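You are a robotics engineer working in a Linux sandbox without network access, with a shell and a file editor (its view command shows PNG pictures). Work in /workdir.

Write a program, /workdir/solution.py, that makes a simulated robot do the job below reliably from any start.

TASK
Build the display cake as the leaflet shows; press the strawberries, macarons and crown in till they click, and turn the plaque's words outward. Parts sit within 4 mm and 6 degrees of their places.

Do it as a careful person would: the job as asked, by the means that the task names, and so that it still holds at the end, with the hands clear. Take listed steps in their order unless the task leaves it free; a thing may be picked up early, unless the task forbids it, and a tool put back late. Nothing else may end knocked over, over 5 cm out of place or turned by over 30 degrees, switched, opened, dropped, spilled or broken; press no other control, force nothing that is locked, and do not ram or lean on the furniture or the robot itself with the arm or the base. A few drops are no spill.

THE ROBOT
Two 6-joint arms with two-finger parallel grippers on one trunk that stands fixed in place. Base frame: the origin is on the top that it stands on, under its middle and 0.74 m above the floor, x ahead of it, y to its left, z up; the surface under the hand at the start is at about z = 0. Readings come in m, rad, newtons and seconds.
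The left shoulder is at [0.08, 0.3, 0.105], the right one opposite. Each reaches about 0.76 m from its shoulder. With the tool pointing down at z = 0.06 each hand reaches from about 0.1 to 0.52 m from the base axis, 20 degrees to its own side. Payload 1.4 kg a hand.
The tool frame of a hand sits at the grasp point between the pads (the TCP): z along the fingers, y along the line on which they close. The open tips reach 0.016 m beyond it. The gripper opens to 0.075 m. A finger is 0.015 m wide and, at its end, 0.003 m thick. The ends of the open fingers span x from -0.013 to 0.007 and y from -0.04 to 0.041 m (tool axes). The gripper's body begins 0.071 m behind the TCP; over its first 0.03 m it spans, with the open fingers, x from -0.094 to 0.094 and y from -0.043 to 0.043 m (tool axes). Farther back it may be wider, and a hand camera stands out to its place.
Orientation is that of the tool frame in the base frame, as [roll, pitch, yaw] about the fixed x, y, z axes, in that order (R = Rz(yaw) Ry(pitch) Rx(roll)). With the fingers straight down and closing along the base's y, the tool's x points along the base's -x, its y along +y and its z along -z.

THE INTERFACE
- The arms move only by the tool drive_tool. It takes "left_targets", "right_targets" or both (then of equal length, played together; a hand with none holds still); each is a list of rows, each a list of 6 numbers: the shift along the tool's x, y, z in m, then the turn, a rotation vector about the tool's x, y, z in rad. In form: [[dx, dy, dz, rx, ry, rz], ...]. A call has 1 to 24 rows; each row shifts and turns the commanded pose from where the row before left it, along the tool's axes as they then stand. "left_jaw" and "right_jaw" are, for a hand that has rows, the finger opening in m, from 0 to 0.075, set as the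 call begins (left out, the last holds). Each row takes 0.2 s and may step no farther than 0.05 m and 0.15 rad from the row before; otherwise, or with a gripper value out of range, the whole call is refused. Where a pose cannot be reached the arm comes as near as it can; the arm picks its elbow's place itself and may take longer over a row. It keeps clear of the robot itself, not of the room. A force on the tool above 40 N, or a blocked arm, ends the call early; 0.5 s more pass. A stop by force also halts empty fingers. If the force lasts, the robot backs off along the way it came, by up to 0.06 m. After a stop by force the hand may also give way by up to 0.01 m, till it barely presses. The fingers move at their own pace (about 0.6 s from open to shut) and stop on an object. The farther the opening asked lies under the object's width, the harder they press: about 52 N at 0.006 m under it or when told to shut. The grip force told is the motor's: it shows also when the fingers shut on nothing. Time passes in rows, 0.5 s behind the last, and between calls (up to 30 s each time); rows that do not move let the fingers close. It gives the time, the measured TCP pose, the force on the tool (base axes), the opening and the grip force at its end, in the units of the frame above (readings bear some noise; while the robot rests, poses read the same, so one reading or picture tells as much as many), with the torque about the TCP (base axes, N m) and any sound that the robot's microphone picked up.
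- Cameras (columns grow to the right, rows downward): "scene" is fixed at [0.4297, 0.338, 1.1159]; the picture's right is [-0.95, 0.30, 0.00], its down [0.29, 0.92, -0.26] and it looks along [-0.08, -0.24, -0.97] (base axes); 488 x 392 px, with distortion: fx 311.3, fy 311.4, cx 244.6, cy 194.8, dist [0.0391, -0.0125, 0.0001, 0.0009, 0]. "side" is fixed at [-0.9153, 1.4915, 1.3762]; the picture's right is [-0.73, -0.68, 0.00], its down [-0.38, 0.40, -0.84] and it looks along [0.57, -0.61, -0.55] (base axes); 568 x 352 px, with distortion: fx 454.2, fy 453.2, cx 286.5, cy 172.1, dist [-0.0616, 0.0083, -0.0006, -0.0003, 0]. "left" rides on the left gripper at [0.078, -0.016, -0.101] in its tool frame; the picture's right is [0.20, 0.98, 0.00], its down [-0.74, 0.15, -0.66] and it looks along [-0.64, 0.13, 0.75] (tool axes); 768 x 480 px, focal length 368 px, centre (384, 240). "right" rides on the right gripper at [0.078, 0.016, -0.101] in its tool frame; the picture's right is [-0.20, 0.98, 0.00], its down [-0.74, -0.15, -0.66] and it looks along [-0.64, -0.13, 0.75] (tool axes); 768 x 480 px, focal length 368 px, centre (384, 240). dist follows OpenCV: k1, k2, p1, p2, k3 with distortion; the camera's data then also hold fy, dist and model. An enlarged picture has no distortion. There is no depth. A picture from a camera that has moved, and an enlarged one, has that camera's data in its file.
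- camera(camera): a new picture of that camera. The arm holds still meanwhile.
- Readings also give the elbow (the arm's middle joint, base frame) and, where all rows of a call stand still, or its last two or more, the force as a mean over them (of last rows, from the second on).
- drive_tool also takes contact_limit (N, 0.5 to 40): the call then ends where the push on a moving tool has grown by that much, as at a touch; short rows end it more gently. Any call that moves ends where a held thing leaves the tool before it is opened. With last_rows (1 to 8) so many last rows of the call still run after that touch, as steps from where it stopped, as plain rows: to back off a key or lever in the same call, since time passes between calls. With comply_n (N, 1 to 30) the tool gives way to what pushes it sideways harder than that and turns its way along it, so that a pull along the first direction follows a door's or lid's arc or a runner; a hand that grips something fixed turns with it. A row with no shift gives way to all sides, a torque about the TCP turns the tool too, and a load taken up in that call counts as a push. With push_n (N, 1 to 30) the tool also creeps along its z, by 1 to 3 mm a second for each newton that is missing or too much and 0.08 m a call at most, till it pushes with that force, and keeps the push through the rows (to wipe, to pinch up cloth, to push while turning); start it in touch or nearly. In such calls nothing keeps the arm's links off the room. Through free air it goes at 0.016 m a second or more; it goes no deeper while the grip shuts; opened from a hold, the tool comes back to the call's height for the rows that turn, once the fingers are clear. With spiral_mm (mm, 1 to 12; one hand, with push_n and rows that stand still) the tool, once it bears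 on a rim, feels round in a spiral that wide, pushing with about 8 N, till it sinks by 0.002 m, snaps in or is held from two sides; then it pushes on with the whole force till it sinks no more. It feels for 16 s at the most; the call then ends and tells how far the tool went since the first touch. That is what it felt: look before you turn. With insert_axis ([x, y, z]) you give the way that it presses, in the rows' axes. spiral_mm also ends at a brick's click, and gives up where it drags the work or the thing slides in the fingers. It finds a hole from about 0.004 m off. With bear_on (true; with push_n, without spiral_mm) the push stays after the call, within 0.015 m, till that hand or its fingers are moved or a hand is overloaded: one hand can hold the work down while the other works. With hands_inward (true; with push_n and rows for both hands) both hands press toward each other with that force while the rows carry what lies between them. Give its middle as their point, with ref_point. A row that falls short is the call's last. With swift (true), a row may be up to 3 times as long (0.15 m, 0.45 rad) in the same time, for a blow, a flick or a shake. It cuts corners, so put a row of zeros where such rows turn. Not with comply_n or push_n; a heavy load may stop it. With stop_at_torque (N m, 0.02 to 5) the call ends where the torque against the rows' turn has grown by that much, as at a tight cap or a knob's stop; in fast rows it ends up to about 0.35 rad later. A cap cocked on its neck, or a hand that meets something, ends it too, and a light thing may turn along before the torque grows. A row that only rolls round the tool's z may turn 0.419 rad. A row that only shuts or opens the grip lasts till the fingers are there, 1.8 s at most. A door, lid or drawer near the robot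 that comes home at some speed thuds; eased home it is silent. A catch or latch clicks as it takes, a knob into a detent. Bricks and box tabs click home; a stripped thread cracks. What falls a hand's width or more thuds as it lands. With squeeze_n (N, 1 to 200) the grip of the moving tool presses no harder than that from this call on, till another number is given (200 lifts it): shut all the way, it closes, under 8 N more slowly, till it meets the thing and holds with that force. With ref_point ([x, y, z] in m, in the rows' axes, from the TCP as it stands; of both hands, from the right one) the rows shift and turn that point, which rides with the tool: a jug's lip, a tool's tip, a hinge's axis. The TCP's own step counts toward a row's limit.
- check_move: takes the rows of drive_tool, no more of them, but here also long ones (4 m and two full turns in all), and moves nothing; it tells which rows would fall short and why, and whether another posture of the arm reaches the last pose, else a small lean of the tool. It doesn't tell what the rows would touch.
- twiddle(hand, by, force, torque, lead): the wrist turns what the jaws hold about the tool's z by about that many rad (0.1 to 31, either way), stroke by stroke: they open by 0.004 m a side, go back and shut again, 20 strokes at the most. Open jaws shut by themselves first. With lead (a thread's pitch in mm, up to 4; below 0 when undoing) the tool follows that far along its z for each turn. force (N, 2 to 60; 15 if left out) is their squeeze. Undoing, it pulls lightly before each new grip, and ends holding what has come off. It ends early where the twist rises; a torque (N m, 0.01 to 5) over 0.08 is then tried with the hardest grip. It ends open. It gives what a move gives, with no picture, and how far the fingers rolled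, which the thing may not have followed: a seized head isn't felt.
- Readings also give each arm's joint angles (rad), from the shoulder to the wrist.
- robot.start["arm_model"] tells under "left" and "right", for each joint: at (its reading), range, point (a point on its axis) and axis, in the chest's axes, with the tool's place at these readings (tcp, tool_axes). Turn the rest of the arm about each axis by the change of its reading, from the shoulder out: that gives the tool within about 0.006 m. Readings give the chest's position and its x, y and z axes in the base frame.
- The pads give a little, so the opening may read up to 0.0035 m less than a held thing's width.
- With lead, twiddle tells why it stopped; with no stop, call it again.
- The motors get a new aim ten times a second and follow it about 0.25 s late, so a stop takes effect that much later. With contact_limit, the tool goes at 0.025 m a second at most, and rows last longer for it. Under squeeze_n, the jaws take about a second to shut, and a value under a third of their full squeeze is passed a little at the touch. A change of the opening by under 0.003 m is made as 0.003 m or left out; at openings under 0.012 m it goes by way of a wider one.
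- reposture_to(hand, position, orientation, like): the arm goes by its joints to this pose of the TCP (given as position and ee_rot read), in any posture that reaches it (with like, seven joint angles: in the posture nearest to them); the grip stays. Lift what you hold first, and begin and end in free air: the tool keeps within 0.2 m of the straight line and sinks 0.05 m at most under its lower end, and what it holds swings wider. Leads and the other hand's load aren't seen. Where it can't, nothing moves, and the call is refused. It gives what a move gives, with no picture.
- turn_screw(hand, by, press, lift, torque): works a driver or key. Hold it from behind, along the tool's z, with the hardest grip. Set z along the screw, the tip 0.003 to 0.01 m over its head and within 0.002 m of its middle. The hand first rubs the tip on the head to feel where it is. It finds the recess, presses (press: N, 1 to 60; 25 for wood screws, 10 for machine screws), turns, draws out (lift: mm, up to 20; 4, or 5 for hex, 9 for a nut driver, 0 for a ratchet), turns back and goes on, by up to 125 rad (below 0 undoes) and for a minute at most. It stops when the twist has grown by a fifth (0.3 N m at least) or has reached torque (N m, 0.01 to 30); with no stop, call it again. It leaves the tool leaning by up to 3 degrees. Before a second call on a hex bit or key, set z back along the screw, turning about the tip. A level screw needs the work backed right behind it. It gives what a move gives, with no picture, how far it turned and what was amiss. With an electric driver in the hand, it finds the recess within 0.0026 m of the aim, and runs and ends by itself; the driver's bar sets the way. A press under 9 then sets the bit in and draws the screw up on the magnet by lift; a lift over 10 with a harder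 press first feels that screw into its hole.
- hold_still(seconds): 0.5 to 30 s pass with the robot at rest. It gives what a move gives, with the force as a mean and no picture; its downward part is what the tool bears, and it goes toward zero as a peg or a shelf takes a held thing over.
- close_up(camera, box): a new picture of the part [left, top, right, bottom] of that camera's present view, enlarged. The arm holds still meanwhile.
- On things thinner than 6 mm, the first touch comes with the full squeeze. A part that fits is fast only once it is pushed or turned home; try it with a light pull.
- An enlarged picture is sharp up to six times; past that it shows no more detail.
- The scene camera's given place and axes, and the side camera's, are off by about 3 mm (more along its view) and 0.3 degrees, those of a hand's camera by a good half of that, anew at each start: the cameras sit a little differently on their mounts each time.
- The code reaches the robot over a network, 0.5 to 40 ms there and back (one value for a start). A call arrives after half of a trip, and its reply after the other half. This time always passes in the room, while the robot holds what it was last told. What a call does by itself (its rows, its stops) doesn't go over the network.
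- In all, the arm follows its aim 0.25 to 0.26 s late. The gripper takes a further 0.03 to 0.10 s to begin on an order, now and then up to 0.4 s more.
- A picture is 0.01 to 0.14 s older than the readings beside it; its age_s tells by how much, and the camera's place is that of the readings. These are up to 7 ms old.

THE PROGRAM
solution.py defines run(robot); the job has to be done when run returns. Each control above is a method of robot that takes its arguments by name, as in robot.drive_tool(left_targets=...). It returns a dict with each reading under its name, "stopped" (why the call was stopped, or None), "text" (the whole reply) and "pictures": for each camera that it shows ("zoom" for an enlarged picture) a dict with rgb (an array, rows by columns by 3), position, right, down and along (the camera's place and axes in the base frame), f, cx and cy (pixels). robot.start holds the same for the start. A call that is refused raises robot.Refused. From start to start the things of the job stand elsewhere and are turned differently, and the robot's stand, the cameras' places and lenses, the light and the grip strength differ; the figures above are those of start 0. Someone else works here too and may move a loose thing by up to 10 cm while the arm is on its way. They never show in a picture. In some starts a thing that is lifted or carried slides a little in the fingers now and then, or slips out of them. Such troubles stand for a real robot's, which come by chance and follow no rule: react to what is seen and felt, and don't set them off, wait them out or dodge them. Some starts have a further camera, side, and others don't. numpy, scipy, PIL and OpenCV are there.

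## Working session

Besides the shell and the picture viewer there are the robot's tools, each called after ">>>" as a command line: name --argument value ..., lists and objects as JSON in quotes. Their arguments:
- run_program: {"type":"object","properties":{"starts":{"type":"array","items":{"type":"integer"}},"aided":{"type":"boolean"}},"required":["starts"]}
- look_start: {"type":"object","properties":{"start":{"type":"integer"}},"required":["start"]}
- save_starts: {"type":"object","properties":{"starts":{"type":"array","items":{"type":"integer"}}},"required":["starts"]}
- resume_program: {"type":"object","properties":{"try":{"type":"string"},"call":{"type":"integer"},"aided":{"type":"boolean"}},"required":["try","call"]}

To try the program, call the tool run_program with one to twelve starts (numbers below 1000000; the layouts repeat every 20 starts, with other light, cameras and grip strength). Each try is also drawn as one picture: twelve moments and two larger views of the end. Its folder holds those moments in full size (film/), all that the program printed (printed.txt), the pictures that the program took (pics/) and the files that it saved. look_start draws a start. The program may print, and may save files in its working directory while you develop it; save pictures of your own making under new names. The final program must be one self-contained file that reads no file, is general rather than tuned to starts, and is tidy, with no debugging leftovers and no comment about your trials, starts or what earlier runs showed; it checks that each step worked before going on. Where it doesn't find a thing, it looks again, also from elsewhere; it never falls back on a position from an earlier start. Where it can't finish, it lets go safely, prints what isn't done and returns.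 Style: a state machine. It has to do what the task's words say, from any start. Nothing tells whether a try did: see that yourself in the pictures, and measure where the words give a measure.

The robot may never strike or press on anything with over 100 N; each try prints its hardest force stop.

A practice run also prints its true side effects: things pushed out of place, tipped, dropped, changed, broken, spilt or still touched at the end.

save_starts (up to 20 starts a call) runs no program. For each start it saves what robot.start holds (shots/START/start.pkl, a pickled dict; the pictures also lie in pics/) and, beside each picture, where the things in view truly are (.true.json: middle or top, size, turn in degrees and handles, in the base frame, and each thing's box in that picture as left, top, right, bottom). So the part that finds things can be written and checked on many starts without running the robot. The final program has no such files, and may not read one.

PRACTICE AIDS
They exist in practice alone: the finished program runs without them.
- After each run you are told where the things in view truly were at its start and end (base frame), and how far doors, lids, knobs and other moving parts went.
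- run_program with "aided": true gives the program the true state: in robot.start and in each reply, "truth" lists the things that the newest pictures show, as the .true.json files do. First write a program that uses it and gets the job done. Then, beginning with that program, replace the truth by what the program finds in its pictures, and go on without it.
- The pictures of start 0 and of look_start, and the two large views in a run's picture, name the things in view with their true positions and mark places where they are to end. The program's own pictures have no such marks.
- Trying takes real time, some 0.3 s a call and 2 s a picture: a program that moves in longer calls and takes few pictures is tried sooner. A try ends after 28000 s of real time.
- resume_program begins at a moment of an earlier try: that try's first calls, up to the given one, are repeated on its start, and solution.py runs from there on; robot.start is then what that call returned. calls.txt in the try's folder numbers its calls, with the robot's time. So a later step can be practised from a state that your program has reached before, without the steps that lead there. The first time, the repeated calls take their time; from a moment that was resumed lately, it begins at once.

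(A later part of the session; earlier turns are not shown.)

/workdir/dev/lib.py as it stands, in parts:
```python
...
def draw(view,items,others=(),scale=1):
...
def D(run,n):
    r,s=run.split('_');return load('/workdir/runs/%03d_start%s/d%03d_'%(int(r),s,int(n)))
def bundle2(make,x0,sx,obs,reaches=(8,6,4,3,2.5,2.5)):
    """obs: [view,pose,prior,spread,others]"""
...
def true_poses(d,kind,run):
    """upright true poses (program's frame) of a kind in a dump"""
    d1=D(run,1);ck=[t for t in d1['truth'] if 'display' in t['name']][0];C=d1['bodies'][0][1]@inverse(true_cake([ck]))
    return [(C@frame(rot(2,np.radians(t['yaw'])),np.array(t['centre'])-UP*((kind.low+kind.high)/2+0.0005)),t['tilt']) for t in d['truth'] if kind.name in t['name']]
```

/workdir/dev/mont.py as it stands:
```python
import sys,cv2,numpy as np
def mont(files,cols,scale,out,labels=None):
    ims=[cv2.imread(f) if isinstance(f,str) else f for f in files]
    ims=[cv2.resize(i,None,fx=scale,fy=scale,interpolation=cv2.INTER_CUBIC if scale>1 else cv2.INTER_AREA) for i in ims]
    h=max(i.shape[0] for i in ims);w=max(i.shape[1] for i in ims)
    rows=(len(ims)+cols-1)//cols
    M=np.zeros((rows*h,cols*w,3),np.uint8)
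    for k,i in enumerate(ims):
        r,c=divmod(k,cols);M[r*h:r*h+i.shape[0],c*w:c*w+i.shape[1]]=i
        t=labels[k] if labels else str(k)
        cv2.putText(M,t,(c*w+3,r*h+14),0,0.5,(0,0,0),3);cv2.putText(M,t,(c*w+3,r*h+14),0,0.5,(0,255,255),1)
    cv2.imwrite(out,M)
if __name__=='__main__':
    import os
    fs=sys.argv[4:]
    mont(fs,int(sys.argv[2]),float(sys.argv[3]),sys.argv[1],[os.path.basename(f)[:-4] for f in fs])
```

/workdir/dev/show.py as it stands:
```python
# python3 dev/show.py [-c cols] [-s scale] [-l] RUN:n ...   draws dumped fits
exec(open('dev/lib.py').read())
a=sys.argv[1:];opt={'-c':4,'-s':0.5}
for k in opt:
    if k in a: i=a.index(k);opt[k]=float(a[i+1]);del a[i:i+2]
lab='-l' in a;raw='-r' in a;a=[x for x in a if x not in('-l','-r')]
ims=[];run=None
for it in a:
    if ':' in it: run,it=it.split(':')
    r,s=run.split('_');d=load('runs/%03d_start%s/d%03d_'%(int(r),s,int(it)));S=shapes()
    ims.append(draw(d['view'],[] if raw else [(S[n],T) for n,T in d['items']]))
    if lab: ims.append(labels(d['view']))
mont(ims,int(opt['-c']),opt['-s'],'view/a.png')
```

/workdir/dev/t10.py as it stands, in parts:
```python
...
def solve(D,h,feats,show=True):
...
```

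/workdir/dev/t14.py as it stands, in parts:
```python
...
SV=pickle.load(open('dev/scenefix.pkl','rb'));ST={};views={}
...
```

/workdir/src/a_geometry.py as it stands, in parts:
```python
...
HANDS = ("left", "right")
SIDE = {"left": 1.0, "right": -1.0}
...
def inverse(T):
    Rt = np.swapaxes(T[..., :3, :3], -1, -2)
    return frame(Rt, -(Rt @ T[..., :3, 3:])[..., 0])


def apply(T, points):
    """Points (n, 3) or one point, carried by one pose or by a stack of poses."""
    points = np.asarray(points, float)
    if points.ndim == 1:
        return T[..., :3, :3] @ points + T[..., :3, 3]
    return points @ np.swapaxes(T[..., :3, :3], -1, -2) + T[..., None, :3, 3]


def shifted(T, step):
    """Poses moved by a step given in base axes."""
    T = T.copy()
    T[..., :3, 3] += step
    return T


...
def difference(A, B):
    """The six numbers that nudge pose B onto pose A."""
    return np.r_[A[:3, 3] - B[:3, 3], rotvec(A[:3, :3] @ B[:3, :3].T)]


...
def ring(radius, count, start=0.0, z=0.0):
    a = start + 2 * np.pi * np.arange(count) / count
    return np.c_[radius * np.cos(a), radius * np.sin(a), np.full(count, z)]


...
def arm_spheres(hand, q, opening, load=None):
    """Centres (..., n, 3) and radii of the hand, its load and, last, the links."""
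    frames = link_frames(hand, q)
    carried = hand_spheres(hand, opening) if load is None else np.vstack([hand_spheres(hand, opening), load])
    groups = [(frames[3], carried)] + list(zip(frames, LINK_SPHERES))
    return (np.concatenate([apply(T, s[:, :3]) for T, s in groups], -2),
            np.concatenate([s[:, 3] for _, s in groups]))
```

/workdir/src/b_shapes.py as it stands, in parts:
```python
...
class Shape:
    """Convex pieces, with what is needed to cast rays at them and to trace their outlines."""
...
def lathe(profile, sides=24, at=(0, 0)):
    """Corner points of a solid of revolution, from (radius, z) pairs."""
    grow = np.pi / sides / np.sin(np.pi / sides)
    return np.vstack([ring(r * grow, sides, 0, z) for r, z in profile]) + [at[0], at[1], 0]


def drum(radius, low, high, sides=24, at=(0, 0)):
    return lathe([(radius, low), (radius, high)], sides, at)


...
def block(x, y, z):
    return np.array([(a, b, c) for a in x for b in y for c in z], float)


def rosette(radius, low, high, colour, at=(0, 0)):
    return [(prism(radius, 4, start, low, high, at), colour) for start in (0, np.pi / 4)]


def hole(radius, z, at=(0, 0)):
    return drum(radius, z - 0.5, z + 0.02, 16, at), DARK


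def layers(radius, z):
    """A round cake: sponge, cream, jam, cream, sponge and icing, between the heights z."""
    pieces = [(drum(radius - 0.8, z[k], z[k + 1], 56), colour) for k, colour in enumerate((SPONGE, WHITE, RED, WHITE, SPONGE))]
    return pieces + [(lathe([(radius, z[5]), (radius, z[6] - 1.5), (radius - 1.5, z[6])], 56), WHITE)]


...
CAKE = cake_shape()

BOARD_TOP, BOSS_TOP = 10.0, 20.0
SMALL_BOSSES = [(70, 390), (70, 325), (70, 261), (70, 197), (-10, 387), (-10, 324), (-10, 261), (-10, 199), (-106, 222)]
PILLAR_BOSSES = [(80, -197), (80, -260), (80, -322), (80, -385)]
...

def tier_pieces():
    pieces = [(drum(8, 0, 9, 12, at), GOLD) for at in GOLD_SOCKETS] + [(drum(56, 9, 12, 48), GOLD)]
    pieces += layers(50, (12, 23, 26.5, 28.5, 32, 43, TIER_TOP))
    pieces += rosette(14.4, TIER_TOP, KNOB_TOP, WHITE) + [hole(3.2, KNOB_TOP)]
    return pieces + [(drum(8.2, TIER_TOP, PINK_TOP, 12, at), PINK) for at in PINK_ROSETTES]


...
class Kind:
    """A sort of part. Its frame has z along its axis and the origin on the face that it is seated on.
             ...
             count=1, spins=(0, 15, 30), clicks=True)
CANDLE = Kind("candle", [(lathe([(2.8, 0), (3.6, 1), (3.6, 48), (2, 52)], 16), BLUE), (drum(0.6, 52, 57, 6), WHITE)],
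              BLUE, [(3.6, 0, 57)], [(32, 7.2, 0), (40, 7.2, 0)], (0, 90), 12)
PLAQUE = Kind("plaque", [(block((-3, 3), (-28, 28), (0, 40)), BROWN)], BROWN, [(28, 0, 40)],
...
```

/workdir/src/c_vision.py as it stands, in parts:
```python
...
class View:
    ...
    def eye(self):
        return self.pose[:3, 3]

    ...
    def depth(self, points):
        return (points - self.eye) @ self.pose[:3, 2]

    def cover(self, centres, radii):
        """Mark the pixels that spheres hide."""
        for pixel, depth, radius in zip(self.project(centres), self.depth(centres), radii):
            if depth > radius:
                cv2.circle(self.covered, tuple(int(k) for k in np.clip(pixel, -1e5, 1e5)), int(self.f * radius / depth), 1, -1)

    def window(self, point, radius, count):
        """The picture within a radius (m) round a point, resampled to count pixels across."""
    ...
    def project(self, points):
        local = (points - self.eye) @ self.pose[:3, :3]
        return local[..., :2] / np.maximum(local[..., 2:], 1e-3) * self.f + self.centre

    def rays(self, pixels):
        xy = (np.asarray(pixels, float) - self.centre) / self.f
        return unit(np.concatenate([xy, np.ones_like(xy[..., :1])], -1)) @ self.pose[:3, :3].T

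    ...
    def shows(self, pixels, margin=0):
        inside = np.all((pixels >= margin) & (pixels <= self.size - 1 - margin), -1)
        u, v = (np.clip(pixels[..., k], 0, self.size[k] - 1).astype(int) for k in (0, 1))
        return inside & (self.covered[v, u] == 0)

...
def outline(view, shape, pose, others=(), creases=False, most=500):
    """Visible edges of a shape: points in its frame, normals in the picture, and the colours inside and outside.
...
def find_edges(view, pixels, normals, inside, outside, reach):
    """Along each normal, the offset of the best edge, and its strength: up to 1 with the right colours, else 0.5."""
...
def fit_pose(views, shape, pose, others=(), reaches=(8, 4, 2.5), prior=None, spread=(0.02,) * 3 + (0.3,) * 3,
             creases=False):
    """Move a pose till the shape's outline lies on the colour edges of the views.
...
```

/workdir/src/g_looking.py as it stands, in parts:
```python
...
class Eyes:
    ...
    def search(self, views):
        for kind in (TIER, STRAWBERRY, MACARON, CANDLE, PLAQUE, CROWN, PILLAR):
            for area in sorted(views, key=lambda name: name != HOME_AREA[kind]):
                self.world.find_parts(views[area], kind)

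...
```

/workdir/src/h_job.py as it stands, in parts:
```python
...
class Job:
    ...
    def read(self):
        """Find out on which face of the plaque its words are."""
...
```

View /workdir/view/a.png

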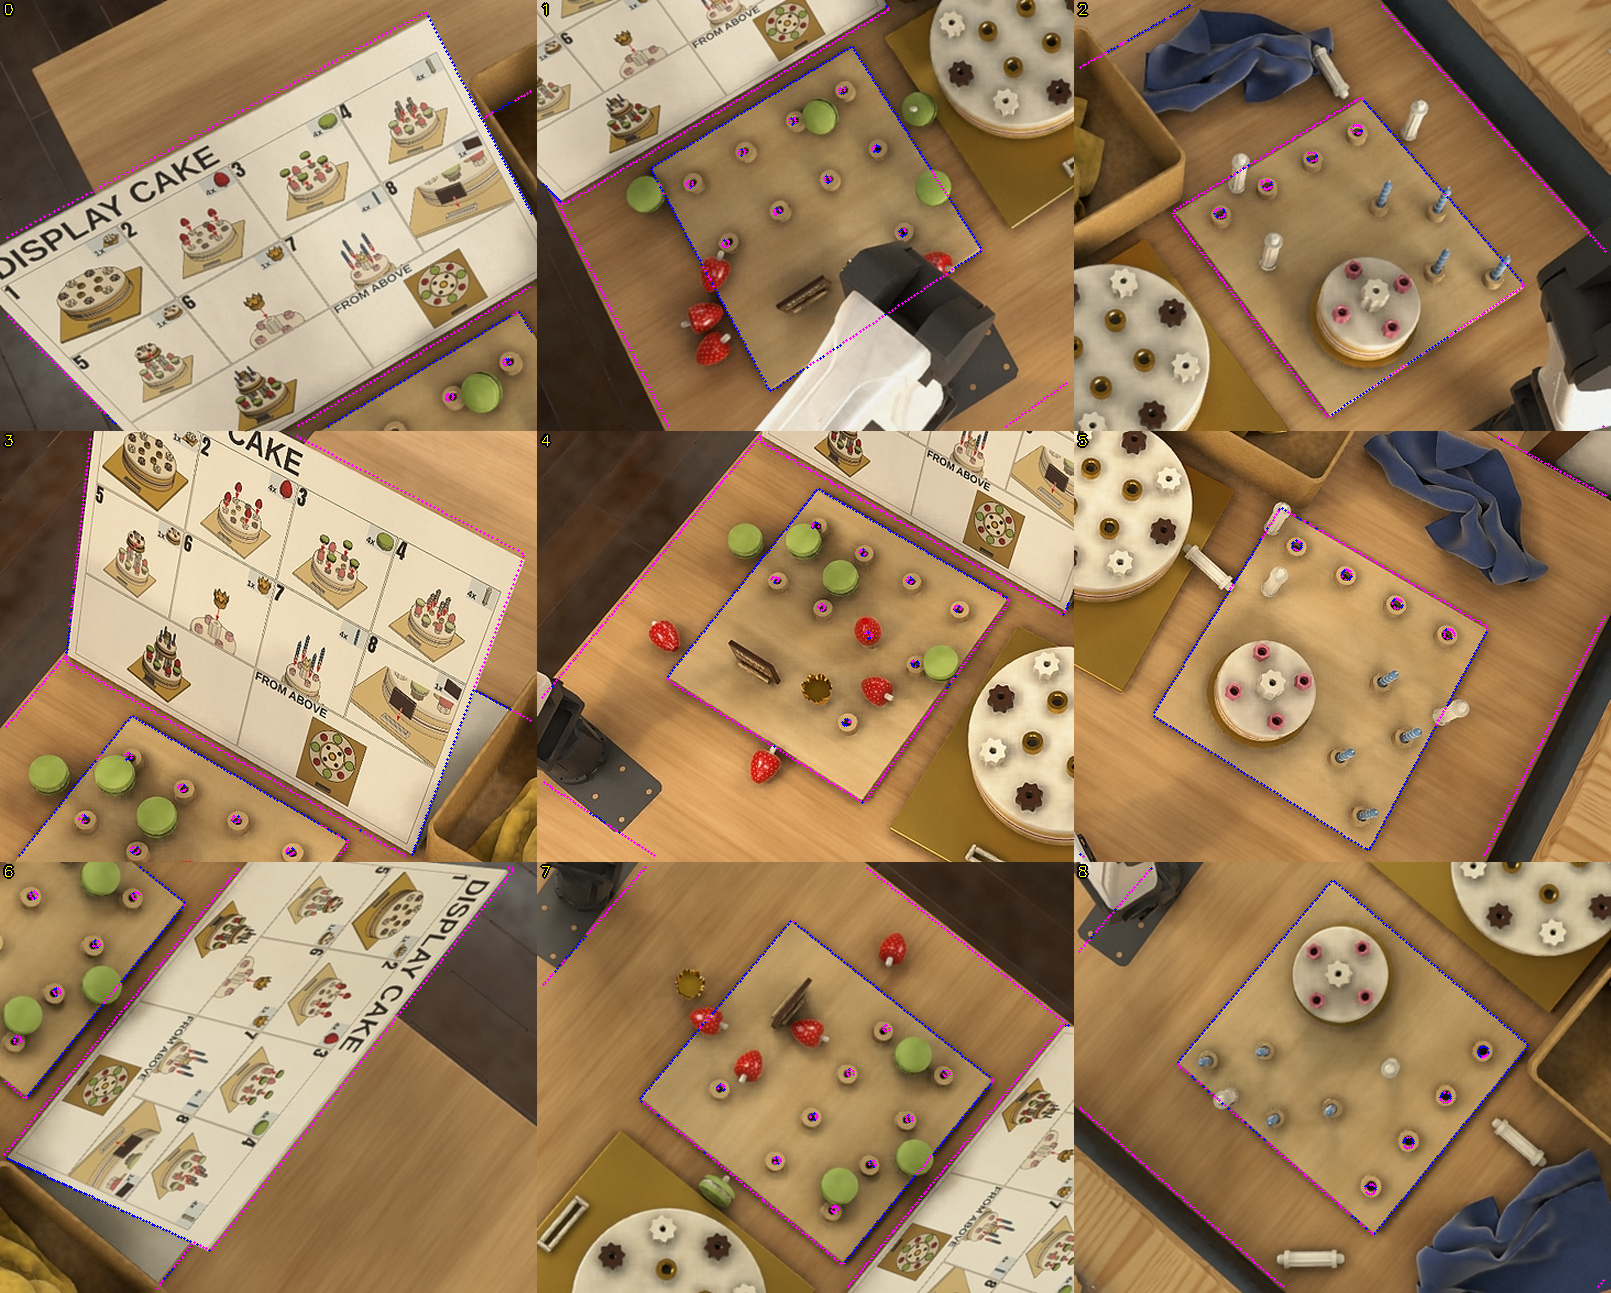

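```bash
cd /workdir && cat > dev/t38.py <<'E'
import sys;a=sys.argv[1:];sys.argv.append('x')
exec(open('dev/t14.py').read())
park=[arm_spheres(h,np.array([1.9*SIDE[h],-0.3,1.7,0.9,0,0]),0.075) for h in HANDS]
for s in ST:
    for v in views[s].values():
        for c,r in park: v.cover(c,r+0.008)
def make(x):
    x0,x1,y0,y1,y2,y3,ty,tx,fx,hx,hz,ly0,ly1=x
    return [(block((tx,333),(-525,ty),(-20,0)),TABLE),(block((x0,x1),(y0,y1),(0,10)),PLYWOOD),(block((x0,x1),(y2,y3),(0,10)),PLYWOOD),
      (np.vstack([block((x,x+2),(ly0,ly1),(z,)) for x,z in ((fx,1),(hx,hz))]),WHITE)]
x=np.array([-166,114,160,420,-160,-420,525,-330,134,287,271,100,520.])
for r in (6,5,4,3,3):
    sh=Shape(make(x),0.004);alt=[Shape(make(x+0.01*e),0.004) for e in np.eye(len(x))];H=np.eye(len(x))*.01;g=np.zeros(len(x))
    from scipy.spatial import cKDTree
    for s in ST:
        for k in 'LRBC':
            v=views[s][k];pts,n,i,o=outline(v,sh,ST[s],[(CAKE,SV[s][2])],False,300)
            if not len(pts): continue
            px=v.project(apply(ST[s],pts));off,st=find_edges(v,px,n,i,o,r);w=np.where(st>0.08,st,0)/(1+(off/(r/2))**2)**2
            J=[]
            for al in alt:
                j=cKDTree(al.edge_at).query(pts)[1];J.append(np.sum((v.project(apply(ST[s],al.edge_at[j]))-px)*n,1)/0.01)
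            J=np.clip(np.array(J).T,-3,3);H+=J.T@(J*w[:,None])*0.6;g+=J.T@(w*off)
    x+=np.linalg.solve(H,g);print(x.round(1))
for at in SMALL_BOSSES+PILLAR_BOSSES:
    A=[];b=[]
    for s in ST:
        v=views[s]['L' if at[1]>0 else 'R'];P=apply(ST[s],np.r_[at,20]/1000);p=v.project(P);sc=v.f/v.depth(P)/1000
        if not v.shows(p,10): continue
        g=np.log(v.rgb.mean(-1)+10);dog=cv2.GaussianBlur(g,(0,0),6*sc)-cv2.GaussianBlur(g,(0,0),3*sc)
        G=p+np.stack(np.meshgrid(*[np.arange(-5,5.01,.1)*sc]*2),-1);val=ndimage.map_coordinates(dog,[G[...,1],G[...,0]])
        if val.max()<0.1: continue
        q=G.reshape(-1,2)[val.argmax()];ray=v.rays(q)@ST[s][:3,:3];e=apply(inverse(ST[s]),v.eye);M=np.eye(3)-np.outer(ray,ray);A.append(M);b.append(M@e)
    A,b=np.array(A),np.array(b);r=least_squares(lambda X:(A@X-b).ravel()*1000,np.r_[at,20]/1000,loss='cauchy',x_scale=.001)
    print(at,(r.x*1000).round(1),len(A),np.median(np.linalg.norm(r.fun.reshape(-1,3),axis=1)).round(2))
E
python3 dev/t38.py
```

```text
[-165.6  113.3  161.2  418.9 -161.4 -419.5  530.6 -330.3  139.1  286.1  266.    99.4  521.6]
[-165.7  113.4  161.6  419.3 -161.3 -419.7  527.9 -330.5  138.4  286.8  265.9   99.4  521.4]
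[-165.7  113.4  162.   419.1 -161.2 -419.6  528.9 -330.5  138.4  286.8  265.9   99.3  521.2]
[-165.7  113.4  162.4  419.1 -161.  -419.7  528.6 -330.5  138.4  286.7  266.    99.2  521. ]
[-165.7  113.4  162.9  419.1 -160.9 -419.7  528.6 -330.6  138.4  286.7  266.1   99.2  520.9]
(70, 390) [ 68.4 385.7  20.7] 17 1.11
(70, 325) [ 68.1 321.5  20.8] 15 0.74
(70, 261) [ 68.3 257.7  20. ] 11 0.7
(70, 197) [ 68.3 193.5  20.3] 16 0.57
(-10, 387) [-11.4 382.4  20.9] 18 0.95
(-10, 324) [-11.6 320.3  20.8] 19 0.8
(-10, 261) [-11.7 258.5  20.2] 18 0.78
(-10, 199) [-11.4 196.7  20.3] 19 0.91
(-106, 222) [-106.4  219.6   20.1] 19 0.64
(80, -197) [  78.5 -197.1   19.5] 19 1.09
(80, -260) [  78.6 -259.2   19.1] 19 1.29
(80, -322) [  78.6 -321.2   18.1] 18 1.14
(80, -385) [  78.6 -383.1   18.4] 18 1.31
```

```bash
cd /workdir && cat > dev/t39.py <<'E'
exec(open('dev/lib.py').read())
# candle alone (foot hidden by a boss), then draw rings for the boss at several heights
def make(x):
    r,z1,r2,z2,rw=x
    return [(lathe([(r-1,0),(r,1.5),(r,z1),(r2,z2)],24),BLUE),(drum(rw,z2,57,8),WHITE)]
x0=np.array([4,48,2,52,.6]);sh=Shape(make(x0));obs=[];B=Shape([(drum(11,0,14),PLYWOOD)])
C=(('13_0',51),('13_0',52),('13_0',69),('13_11',42),('13_11',55),('13_11',71),('13_11',84))
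for run,n in C:
    d=D(run,n);P=min([P for P,t in true_poses(d,CANDLE,run)],key=lambda P:np.linalg.norm((P-d['pose'])[:3,3]));P[2,3]=0.01
    v=d['view'].window(apply(P,sh.centre),0.036,440);sp=(0.004,0.004,0.0003,0.002,0.002,0.5)
    fs=[fit_pose([v],sh,shifted(P,s),[(B,P)],(10,8,5,4,3),P,sp,True) for s in np.vstack([ring(0.004,6),[0,0,0]])];f=max(fs,key=lambda f:f.share);obs.append([v,f.pose,P,sp,[(B,P)]])
for n in range(2): x0,S=bundle2(make,x0,[1,2,1,2,.5],obs)
ims=[]
for o in obs:
    print((1000*difference(o[1],o[2])).round(1));im=draw(o[0],[(S,o[1])],o[4])
    for r,z,c in ((9,0,(0,0,255)),(9,12,(0,255,0)),(5,12,(0,255,0))):
        for p in o[0].project(apply(o[1],ring(r,30,0,z)/1000)): cv2.circle(im,tuple(int(round(k)) for k in p),1,c,-1)
    ims.append(im[:,100:340])
mont(ims,7,1,'view/a.png')
E
python3 dev/t39.py
```

```text
[ 4.12 48.59  2.17 51.53  0.65] [0.71 0.68 0.72 0.73 0.69 0.74 0.67] sd [0.02 0.12 0.05 0.09 0.03]
[ 4.23 48.36  2.17 51.57  0.65] [0.71 0.67 0.72 0.93 0.9  0.92 0.9 ] sd [0.02 0.11 0.04 0.08 0.03]
[   2.     0.4    0.     0.6    0.2 -580.7]
[  5.8  -0.6   0.1  -0.2   0.  -40.9]
[   -0.8    -0.2    -0.     -0.7    -1.  -1895. ]
[ 4.6  2.3  0.1 -1.8  0.1 89.6]
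[   4.6    2.1    0.1   -2.     0.2 -146.6]
[  2.8   0.9   0.1  -2.3   0.1 115.1]
[  4.3   1.3   0.1  -2.5  -0.  173.4]
```

View /workdir/view/a.png

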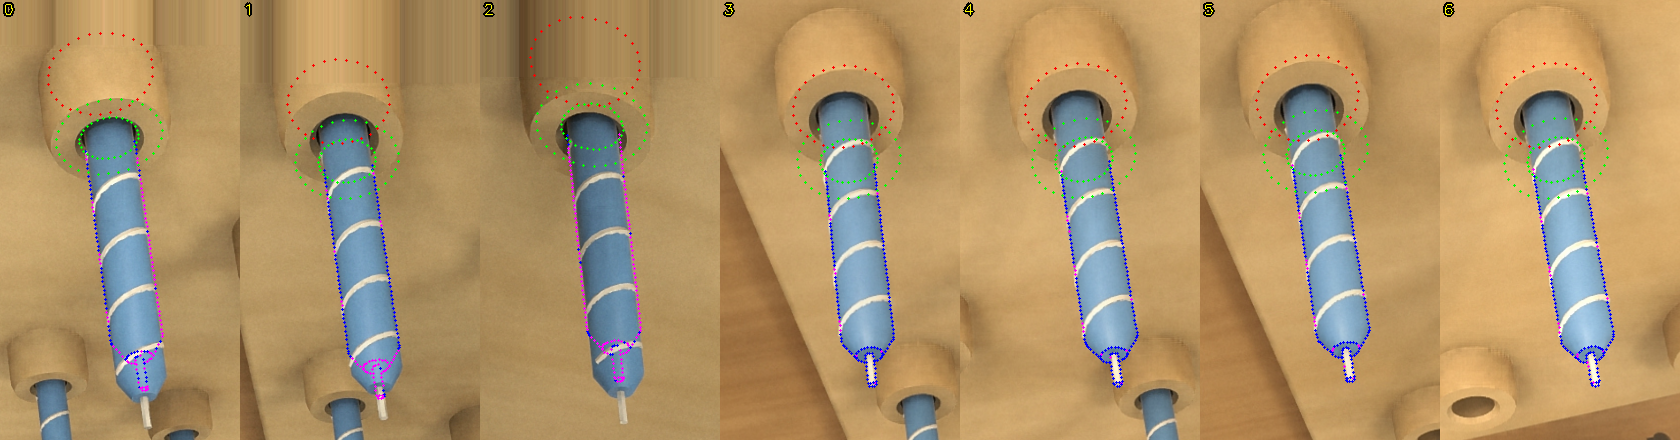

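```bash
cd /workdir && cat > dev/t39.py <<'E'
exec(open('dev/lib.py').read())
def make(x):
    r,z1,r2,z2,rw,zw,rb,hb,ri=x
    return [(lathe([(r-1,0),(r,1.5),(r,z1),(r2,z2)],24),BLUE),(drum(rw,z2,zw,8),WHITE),(drum(rb,0,hb,32),PLYWOOD),hole(ri,hb)]
x0=np.array([4,53.5,2.1,57,.6,62,9.5,12,5.5]);sh=Shape(make(x0));obs=[]
C=(('13_0',51),('13_0',52),('13_0',69),('13_11',42),('13_11',55),('13_11',71),('13_11',84))
for run,n in C:
    d=D(run,n);P=min([P for P,t in true_poses(d,CANDLE,run)],key=lambda P:np.linalg.norm((P-d['pose'])[:3,3]));P[2,3]=0.01
    v=d['view'].window(apply(P,sh.centre),0.038,440);sp=(0.002,0.002,0.0003,0.002,0.002,0.5)
    fs=[fit_pose([v],sh,shifted(P,s),[],(10,8,5,4,3),P,sp,True) for s in np.vstack([ring(0.002,6),[0,0,0]])];f=max(fs,key=lambda f:f.share);obs.append([v,f.pose,P,sp,[]])
for n in range(3): x0,S=bundle2(make,x0,[1,2,1,2,.5,2,2,2,1],obs)
ims=[]
for o in obs:
    print((1000*difference(o[1],o[2])).round(1));im=draw(o[0],[(S,o[1])],o[4])
    ims.append(im[:,100:340])
mont(ims,7,1,'view/a.png')
E
python3 dev/t39.py
```

```text
[ 4.04 54.11  2.02 57.28  0.59 62.36  9.94 11.16  5.57] [0.68 0.76 0.7  0.65 0.64 0.64 0.62] sd [0.01 0.14 0.03 0.12 0.02 0.13 0.03 0.17 0.01]
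[ 4.02 54.45  2.01 57.61  0.59 62.68  9.92 11.72  5.58] [0.72 0.77 0.7  0.68 0.67 0.67 0.66] sd [0.01 0.14 0.03 0.12 0.02 0.13 0.03 0.17 0.01]
[ 3.98 55.23  2.   58.35  0.58 63.37  9.82 12.95  5.56] [0.75 0.77 0.7  0.74 0.68 0.71 0.74] sd [0.01 0.09 0.03 0.08 0.02 0.09 0.03 0.08 0.01]
[  0.8   0.1   0.6   1.7   0.8 244. ]
[  -0.2   -0.8    0.3   -0.1    0.4 -130.2]
[ 0.1  0.4  0.3 -1.4 -0.4  6.8]
[  -5.3    2.3   -0.2   -3.8   -0.2 -174.3]
[ -5.4   1.8  -0.2  -3.2  -0.4 249.7]
[-6.5  0.6 -0.5 -3.1 -1.2 42.7]
[-5.3  0.5 -0.4 -3.3 -1.  93.9]
```

View /workdir/view/a.png

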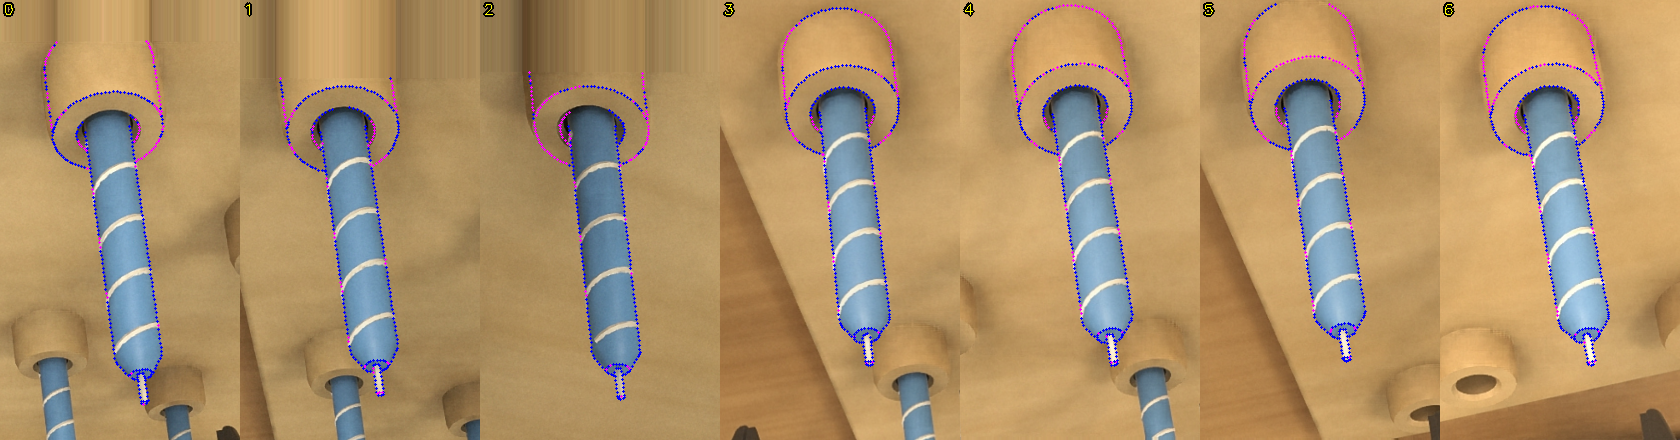

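```bash
cd /workdir && python3 - <<'E'
import re
def sub(f,a,b,n=1):
    s=open(f).read();assert s.count(a)>=1,(f,a);assert n==0 or s.count(a)==n,(f,a,s.count(a));open(f,'w').write(s.replace(a,b))
f='src/b_shapes.py';s=open(f).read()
i=s.index('BOARD_TOP, BOSS_TOP');j=s.index('def tier_pieces')
s=s[:i]+'''# The station's frame lies on the table between the two parts boards, with x towards the leaflet.
BOARD_TOP, RACK_TOP, PLAQUE_RACK = 10.0, 20.0, (-105, 340)
BOARDS = [block((-166, 114), (160 * s, 420 * s), (0, BOARD_TOP)) for s in (1, -1)]
LEAFLET = np.vstack([block((x, x + 2), (99, 521), (z,)) for x, z in ((138, 1), (287, 266))])
CANDLE_BOSSES = [(-140, -395.5), (-100, -348.5), (-45, -395.5), (-5, -348.5)]
BOSSES = ([((68.5, 194 + 64 * k), 9, 20) for k in range(4)] + [((-11.5, 197 + 62 * k), 9, 20) for k in range(4)]
          + [((-106, 220), 9, 20)] + [((78.5, -197 - 62 * k), 11, 19) for k in range(4)]
          + [(at, 10, 22) for at in CANDLE_BOSSES])  # place, radius, top
STATION = Shape([(block((-400, 333), (-528, 528), (-20, 0)), TABLE), (LEAFLET, WHITE)] + [(b, PLYWOOD) for b in BOARDS], 0.03)


def racks_shape():
    pieces = [piece for at, radius, top in BOSSES
              for piece in ((drum(radius, BOARD_TOP, top, 16, at), PLYWOOD), hole(radius - 4.5, top, at))]
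    x, y = PLAQUE_RACK
    return Shape(pieces + [(block((x + 4 * s, x + 8 * s), (y - 20, y + 20), (BOARD_TOP, RACK_TOP)), PLYWOOD) for s in (1, -1)], 0.01)


RACKS = racks_shape()

TIER_TOP, KNOB_TOP, PINK_TOP, PINK_ROSETTES = 52.5, 81.0, 64.5, ring(36, 4, np.pi / 4)


'''+s[j:]
s=s.replace("layers(50, (12, 23","layers(50.3, (12, 23").replace("rosette(14.4, TIER_TOP","rosette(13.9, TIER_TOP").replace("drum(8.2, TIER_TOP","drum(8.1, TIER_TOP")
s=s.replace('''CANDLE = Kind("candle", [(lathe([(2.8, 0), (3.6, 1), (3.6, 48), (2, 52)], 16), BLUE), (drum(0.6, 52, 57, 6), WHITE)],
              BLUE, [(3.6, 0, 57)], [(32, 7.2, 0), (40, 7.2, 0)], (0, 90), 12)''','''CANDLE = Kind("candle", [(lathe([(2.8, 0), (4, 1.8), (4, 54), (2, 57)], 24), BLUE), (drum(0.6, 57, 62, 6), WHITE)],
              BLUE, [(4, 0, 58)], [(32, 8, 0), (40, 8, 0)], (0, 90), 12)''')
open(f,'w').write(s)
E
cat dev/t34.py; grep -n "BOSS\|STATION\|ground()" src/[c-h]*.py
```

```text
exec(open('dev/lib.py').read())
def make(x):
    r0,h0,rv,zv,rt,zt,zm,pl=x
    pieces=[peg(3,pl),(drum(r0,0,h0),GOLD)]
    for k in range(8):
        pts=[(r-d,a,z) for d in (0,0.8) for r,a,z in ((rt,0,zt),(rt,0,zm),(rv,-1,zv),(rv,1,zv),(r0,-1,h0),(r0,1,h0),(r0,0,h0))]
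        pieces.append((np.array([(r*np.cos((2*k+a)*np.pi/8),r*np.sin((2*k+a)*np.pi/8),z) for r,a,z in pts]),GOLD))
    return pieces
x0=np.array([12.8,10,14.3,12.8,16,22.8,17.,9]);sh=Shape(make(x0));obs=[]
for run,n,z in (('13_0',41,0),('13_11',35,10),('13_15',43,0),('13_11',36,None),('13_11',38,None),('13_0',44,None),('13_0',42,None)):
    d=D(run,n);P=d['pose'] if n!=42 else obs[-1][1];v=d['view'].window(apply(P,sh.centre),0.03,300)
    if z is not None:
        c=apply(P,sh.centre);c=v.on_level(v.project(c),(z+9)/1000+sh.centre[2]+0.0005);P=frame(p=c-sh.centre);sp=(0.01,0.01,0.0002,0.003,0.003,0.5)
    else: sp=(0.01,0.001,0.01,0.05,0.2,0.05)
    fs=[(fit_pose([v],sh,P@frame(rot(2,a)),(),(10,8,5,4,3),None,sp,True),P@frame(rot(2,a))) for a in np.arange(8)*np.pi/32]
    f,prior=max(fs,key=lambda f:f[0].share);print(round(f.share,2),end=' ');obs.append([v,f.pose,prior,sp,()])
for n in range(3): x0,S=bundle2(make,x0,[1,2,2,2,2,3,3,0.5],obs)
mont([draw(o[0],[(S,o[1])],scale=1.3) for o in obs],4,1,'view/a.png')
print([(np.degrees(hold_angle(o[1])).round(),(1000*o[1][:3,3]).round(1)) for o in obs[3:]])
src/d_world.py:48:    solids += [post(pose, at, 11, 0, BOSS_TOP, "boss") for at in SMALL_BOSSES + PILLAR_BOSSES + CANDLE_BOSSES]
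src/d_world.py:51:        slab(pose, (x - 8, x + 8), (y - 22, y + 22), (0, BOSS_TOP), "boss"),
src/d_world.py:147:        return [(STATION, self.station)]
src/d_world.py:169:        for kind, (x, y) in [(CANDLE, at) for at in CANDLE_BOSSES] + [(PLAQUE, PLAQUE_RACK)]:
src/d_world.py:182:            votes = Evidence(view, self.ground(), self.bodies()).of(kind.colour).copy()
src/d_world.py:193:        sighting = recognise(view, kind, [pose], self.ground(), self.bodies(seat.part), (0.002,) * 3 + (0.04,) * 3, False, pose)
src/d_world.py:203:        votes, area = Evidence(window, self.ground(), bodies).colours(kind, part.pose, 3)
src/d_world.py:246:        sighting = recognise(view, kind, poses, self.ground(), self.bodies(), spread) if poses else Sighting()
src/g_looking.py:46:        world.station = search_level(view, STATION, level_poses(np.arange(0.15, 0.52, 0.012), np.arange(-0.24, 0.25, 0.012),
src/g_looking.py:112:        fit = fit_pose(list(views.values()), STATION, world.station, world.bodies(), (16, 10, 6, 4, 2.5),
src/g_looking.py:238:        sighting = recognise(view, kind, poses, world.ground(), world.bodies(part), resting(kind), True, part.pose)
```

```bash
cd /workdir && ls runs/013_start11 runs/013_start0 runs/013_start15 | grep -i crown | tr '\n' ' '; python3 dev/show.py -c 4 -s 0.52 -r 13_0:41 42 44 13_11:35 36 38 13_15:43 47
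```

```text
d041_look_crown.pkl d042_held_crown.pkl d044_held_crown.pkl d035_look_crown.pkl d036_held_crown.pkl d038_held_crown.pkl d043_look_crown.pkl d047_look_crown.pkl d051_look_crown.pkl d055_look_crown.pkl d059_look_crown.pkl d063_look_crown.pkl 
```

View /workdir/view/a.png

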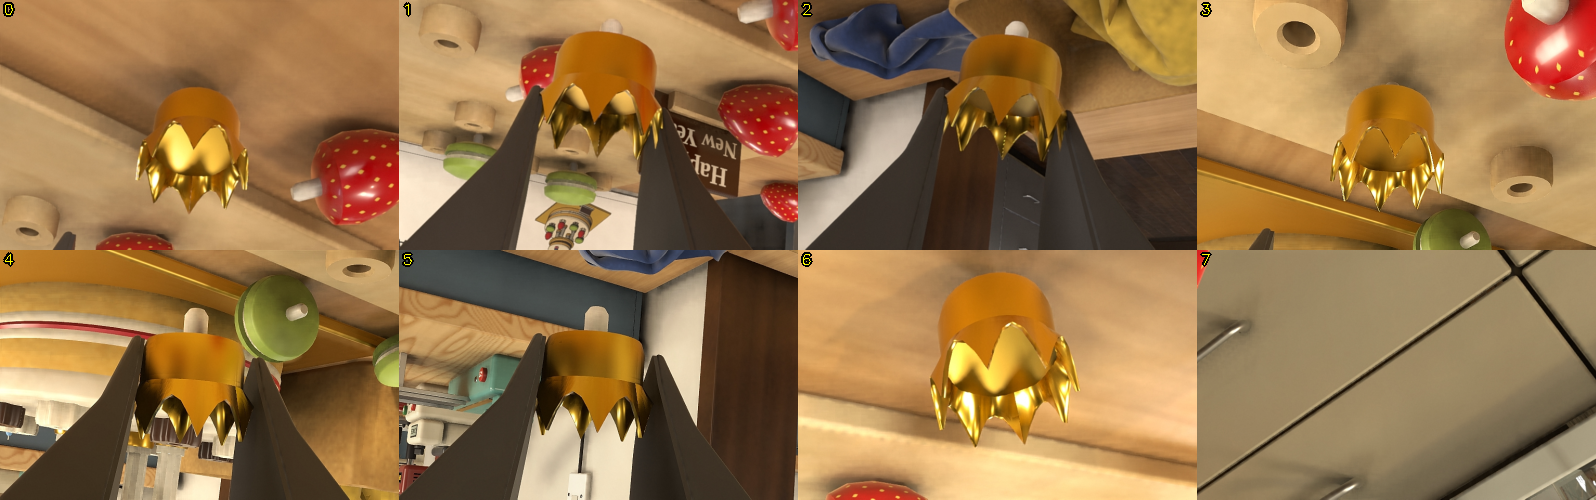

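```bash
cd /workdir && python3 - <<'E'
import re
L=open('runs/013_start15/log.txt').read().split('\n')
for a,b in zip(L[::2],L[1::2]):
    m=re.search(r't: ([\d.]+)',b)
    if m and 341<float(m.group(1))<395: print(a[:90]);print('    ',' | '.join(x for x in b.split(' | ') if not x.startswith('left') and 'moment' not in x)[:330])
E
grep -n "" runs/013_start15/calls.txt | sed -n '1,3p;150,175p' | cut -c1-200
```

```text
drive_tool {'left_targets': 24}
     t: 341.6 | right_position: [0.3204, -0.4831, 0.2611] | right_force: [2.3, -0.8, 2.2] | right_grip_width: 0.0315 | right_finger_force: 0.1
drive_tool {'left_targets': 1}
     t: 342.3 | right_position: [0.3204, -0.4832, 0.2611] | right_force: [1.6, -0.4, 1.6] | right_grip_width: 0.0315 | right_finger_force: 0.1
drive_tool {'right_targets': 24, 'right_jaw': 0.055999999999999994}
     t: 349.0 | right_position: [0.3338, 0.0869, 0.2248] | right_force: [-2.5, -4.9, -2.5] | right_grip_width: 0.0556 | right_finger_force: 0.1 | right joints allow a turn about the tool's z of: [1.396, -2.618]
drive_tool {'right_targets': 9}
     t: 351.4 | right_position: [0.1666, 0.2129, 0.0835] | right_force: [0.7, -3.2, -0.4] | right_grip_width: 0.0556 | right_finger_force: 0.1 | right hand out of reach, approached as far as the arm can: row 9 (row 9: the arm would meet the other arm; short by 0.007 m and 0.017 rad) | right joints allow a turn about the tool's z of: 
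drive_tool {'right_targets': 3, 'right_jaw': 0.044}
     t: 353.0 | right_position: [0.1666, 0.213, 0.0834] | right_force: [0.5, -3.7, -0.2] | right_grip_width: 0.0437 | right_finger_force: 0.0 | right hand out of reach, approached as far as the arm can: row 1 (row 1: the arm would meet the other arm; short by 0.009 m and 0.035 rad) | right joints allow a turn about the tool's z of: [
drive_tool {'right_targets': 6}
     t: 353.7 | right_position: [0.1673, 0.217, 0.0823] | right_force: [1.1, 2.7, 2.1] | right_grip_width: 0.0437 | right_finger_force: 0.1 | right hand out of reach, approached as far as the arm can: row 1 (row 1: the arm would meet the other arm; short by 0.007 m and 0.017 rad) | right joints allow a turn about the tool's z of: [1.
drive_tool {'right_targets': 11}
     t: 354.6 | right_position: [0.1673, 0.217, 0.0822] | right_force: [1.3, 1.7, 1.6] | right_grip_width: 0.0437 | right_finger_force: 0.1 | right hand out of reach, approached as far as the arm can: row 2 (row 2: the arm would meet the other arm; short by 0.005 m and 0.0 rad) | right joints allow a turn about the tool's z of: [1.39
drive_tool {'right_targets': 11}
     t: 355.4 | right_position: [0.1673, 0.217, 0.0822] | right_force: [1.2, 1.6, 2.1] | right_grip_width: 0.0437 | right_finger_force: 0.1 | right hand out of reach, approached as far as the arm can: row 1 (row 1: the arm would meet the other arm; short by 0.004 m and 0.017 rad) | right joints allow a turn about the tool's z of: [1.
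drive_tool {'right_targets': 1, 'right_jaw': 0.0}
     t: 356.5 | right_position: [0.1652, 0.2163, 0.0764] | right_force: [1.0, 2.7, -0.1] | right_mean force: [1.13, 3.75, 1.7] | right_grip_width: 0.0 | right_finger_force: 42.6 | right joints allow a turn about the tool's z of: [1.396, 0.0]
drive_tool {'right_targets': 1, 'right_jaw': 0.044}
     t: 357.6 | right_position: [0.1659, 0.216, 0.0768] | right_force: [1.2, -3.8, -2.3] | right_mean force: [1.03, -2.97, -0.48] | right_grip_width: 0.0441 | right_finger_force: 0.0 | right joints allow a turn about the tool's z of: [1.396, 0.0]
drive_tool {'right_targets': 1}
     t: 358.3 | right_position: [0.1659, 0.216, 0.0768] | right_force: [0.5, -4.3, -0.8] | right_grip_width: 0.0441 | right_finger_force: 0.1 | right hand out of reach, approached as far as the arm can: row 1 (row 1: the arm would meet the other arm; short by 0.017 m and 0.07 rad) | right joints allow a turn about the tool's z of: [1
drive_tool {'right_targets': 24}
     t: 363.7 | right_position: [0.4998, -0.1616, 0.1948] | right_force: [2.4, 1.5, -0.3] | right_grip_width: 0.0441 | right_finger_force: 0.0 | right joints allow a turn about the tool's z of: [1.92, -2.269] | heard: thud
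drive_tool {'right_targets': 11}
     t: 366.4 | right_position: [0.3315, -0.4048, 0.2603] | right_force: [1.5, 1.1, 2.4] | right_grip_width: 0.0441 | right_finger_force: 0.0 | right joints allow a turn about the tool's z of: [2.094, -2.269]
drive_tool {'right_targets': 24, 'right_jaw': 0.055999999999999994}
     t: 373.0 | right_position: [0.4119, 0.1231, 0.1247] | right_force: [1.1, 1.0, 2.7] | right_grip_width: 0.056 | right_finger_force: 0.1 | right joints allow a turn about the tool's z of: [1.745, -2.269]
drive_tool {'right_targets': 4}
     t: 374.3 | right_position: [0.3337, 0.1716, 0.0844] | right_force: [-0.1, -1.4, 0.8] | right_grip_width: 0.056 | right_finger_force: 0.1 | right joints allow a turn about the tool's z of: [1.745, -2.443]
drive_tool {'left_targets': 1}
     t: 375.6 | right_position: [0.3337, 0.1716, 0.0845] | right_force: [0.6, 0.4, 1.0] | right_grip_width: 0.056 | right_finger_force: 0.1
drive_tool {'right_targets': 24}
     t: 381.3 | right_position: [0.5534, -0.1885, 0.2288] | right_force: [3.7, 1.7, 1.1] | right_grip_width: 0.056 | right_finger_force: 0.1 | right joints allow a turn about the tool's z of: [2.094, -1.92]
drive_tool {'right_targets': 11}
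     t: 384.1 | right_position: [0.3556, -0.4318, 0.2961] | right_force: [-0.5, 0.6, -1.7] | right_grip_width: 0.056 | right_finger_force: 0.0 | right joints allow a turn about the tool's z of: [2.094, -2.094]
drive_tool {'right_targets': 24, 'right_jaw': 0.055999999999999994}
     t: 391.1 | right_position: [0.4317, 0.1267, 0.1027] | right_force: [-2.2, -2.3, 0.1] | right_grip_width: 0.056 | right_finger_force: 0.0 | right joints allow a turn about the tool's z of: [1.222, -2.793]
drive_tool {'right_targets': 5}
     t: 392.6 | right_position: [0.3211, 0.1907, 0.0441] | right_force: [-3.2, -5.1, -0.1] | right_grip_width: 0.056 | right_finger_force: 0.0 | right joints allow a turn about the tool's z of: [1.047, -2.967]
1:1 5.9 s drive_tool
2:2 10.1 s drive_tool
3:3 10.1 s camera
150:150 279.8 s drive_tool
151:151 282.9 s drive_tool
152:152 283.0 s close_up
153:153 283.0 s close_up
154:154 283.0 s close_up
155:155 289.9 s drive_tool
156:156 293.0 s drive_tool
157:157 293.1 s close_up
158:158 298.9 s drive_tool
159:159 301.8 s drive_tool
160:160 301.8 s close_up
161:161 301.8 s close_up
162:162 301.8 s close_up
163:163 308.7 s drive_tool
164:164 311.8 s drive_tool
165:165 311.8 s close_up
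166:166 313.6 s drive_tool
167:167 315.0 s drive_tool
168:168 315.7 s drive_tool
169:169 316.4 s drive_tool
170:170 317.3 s drive_tool
171:171 318.8 s drive_tool
172:172 318.8 s close_up
173:173 322.9 s drive_tool
174:174 322.9 s camera
175:175 322.9 s close_up
```

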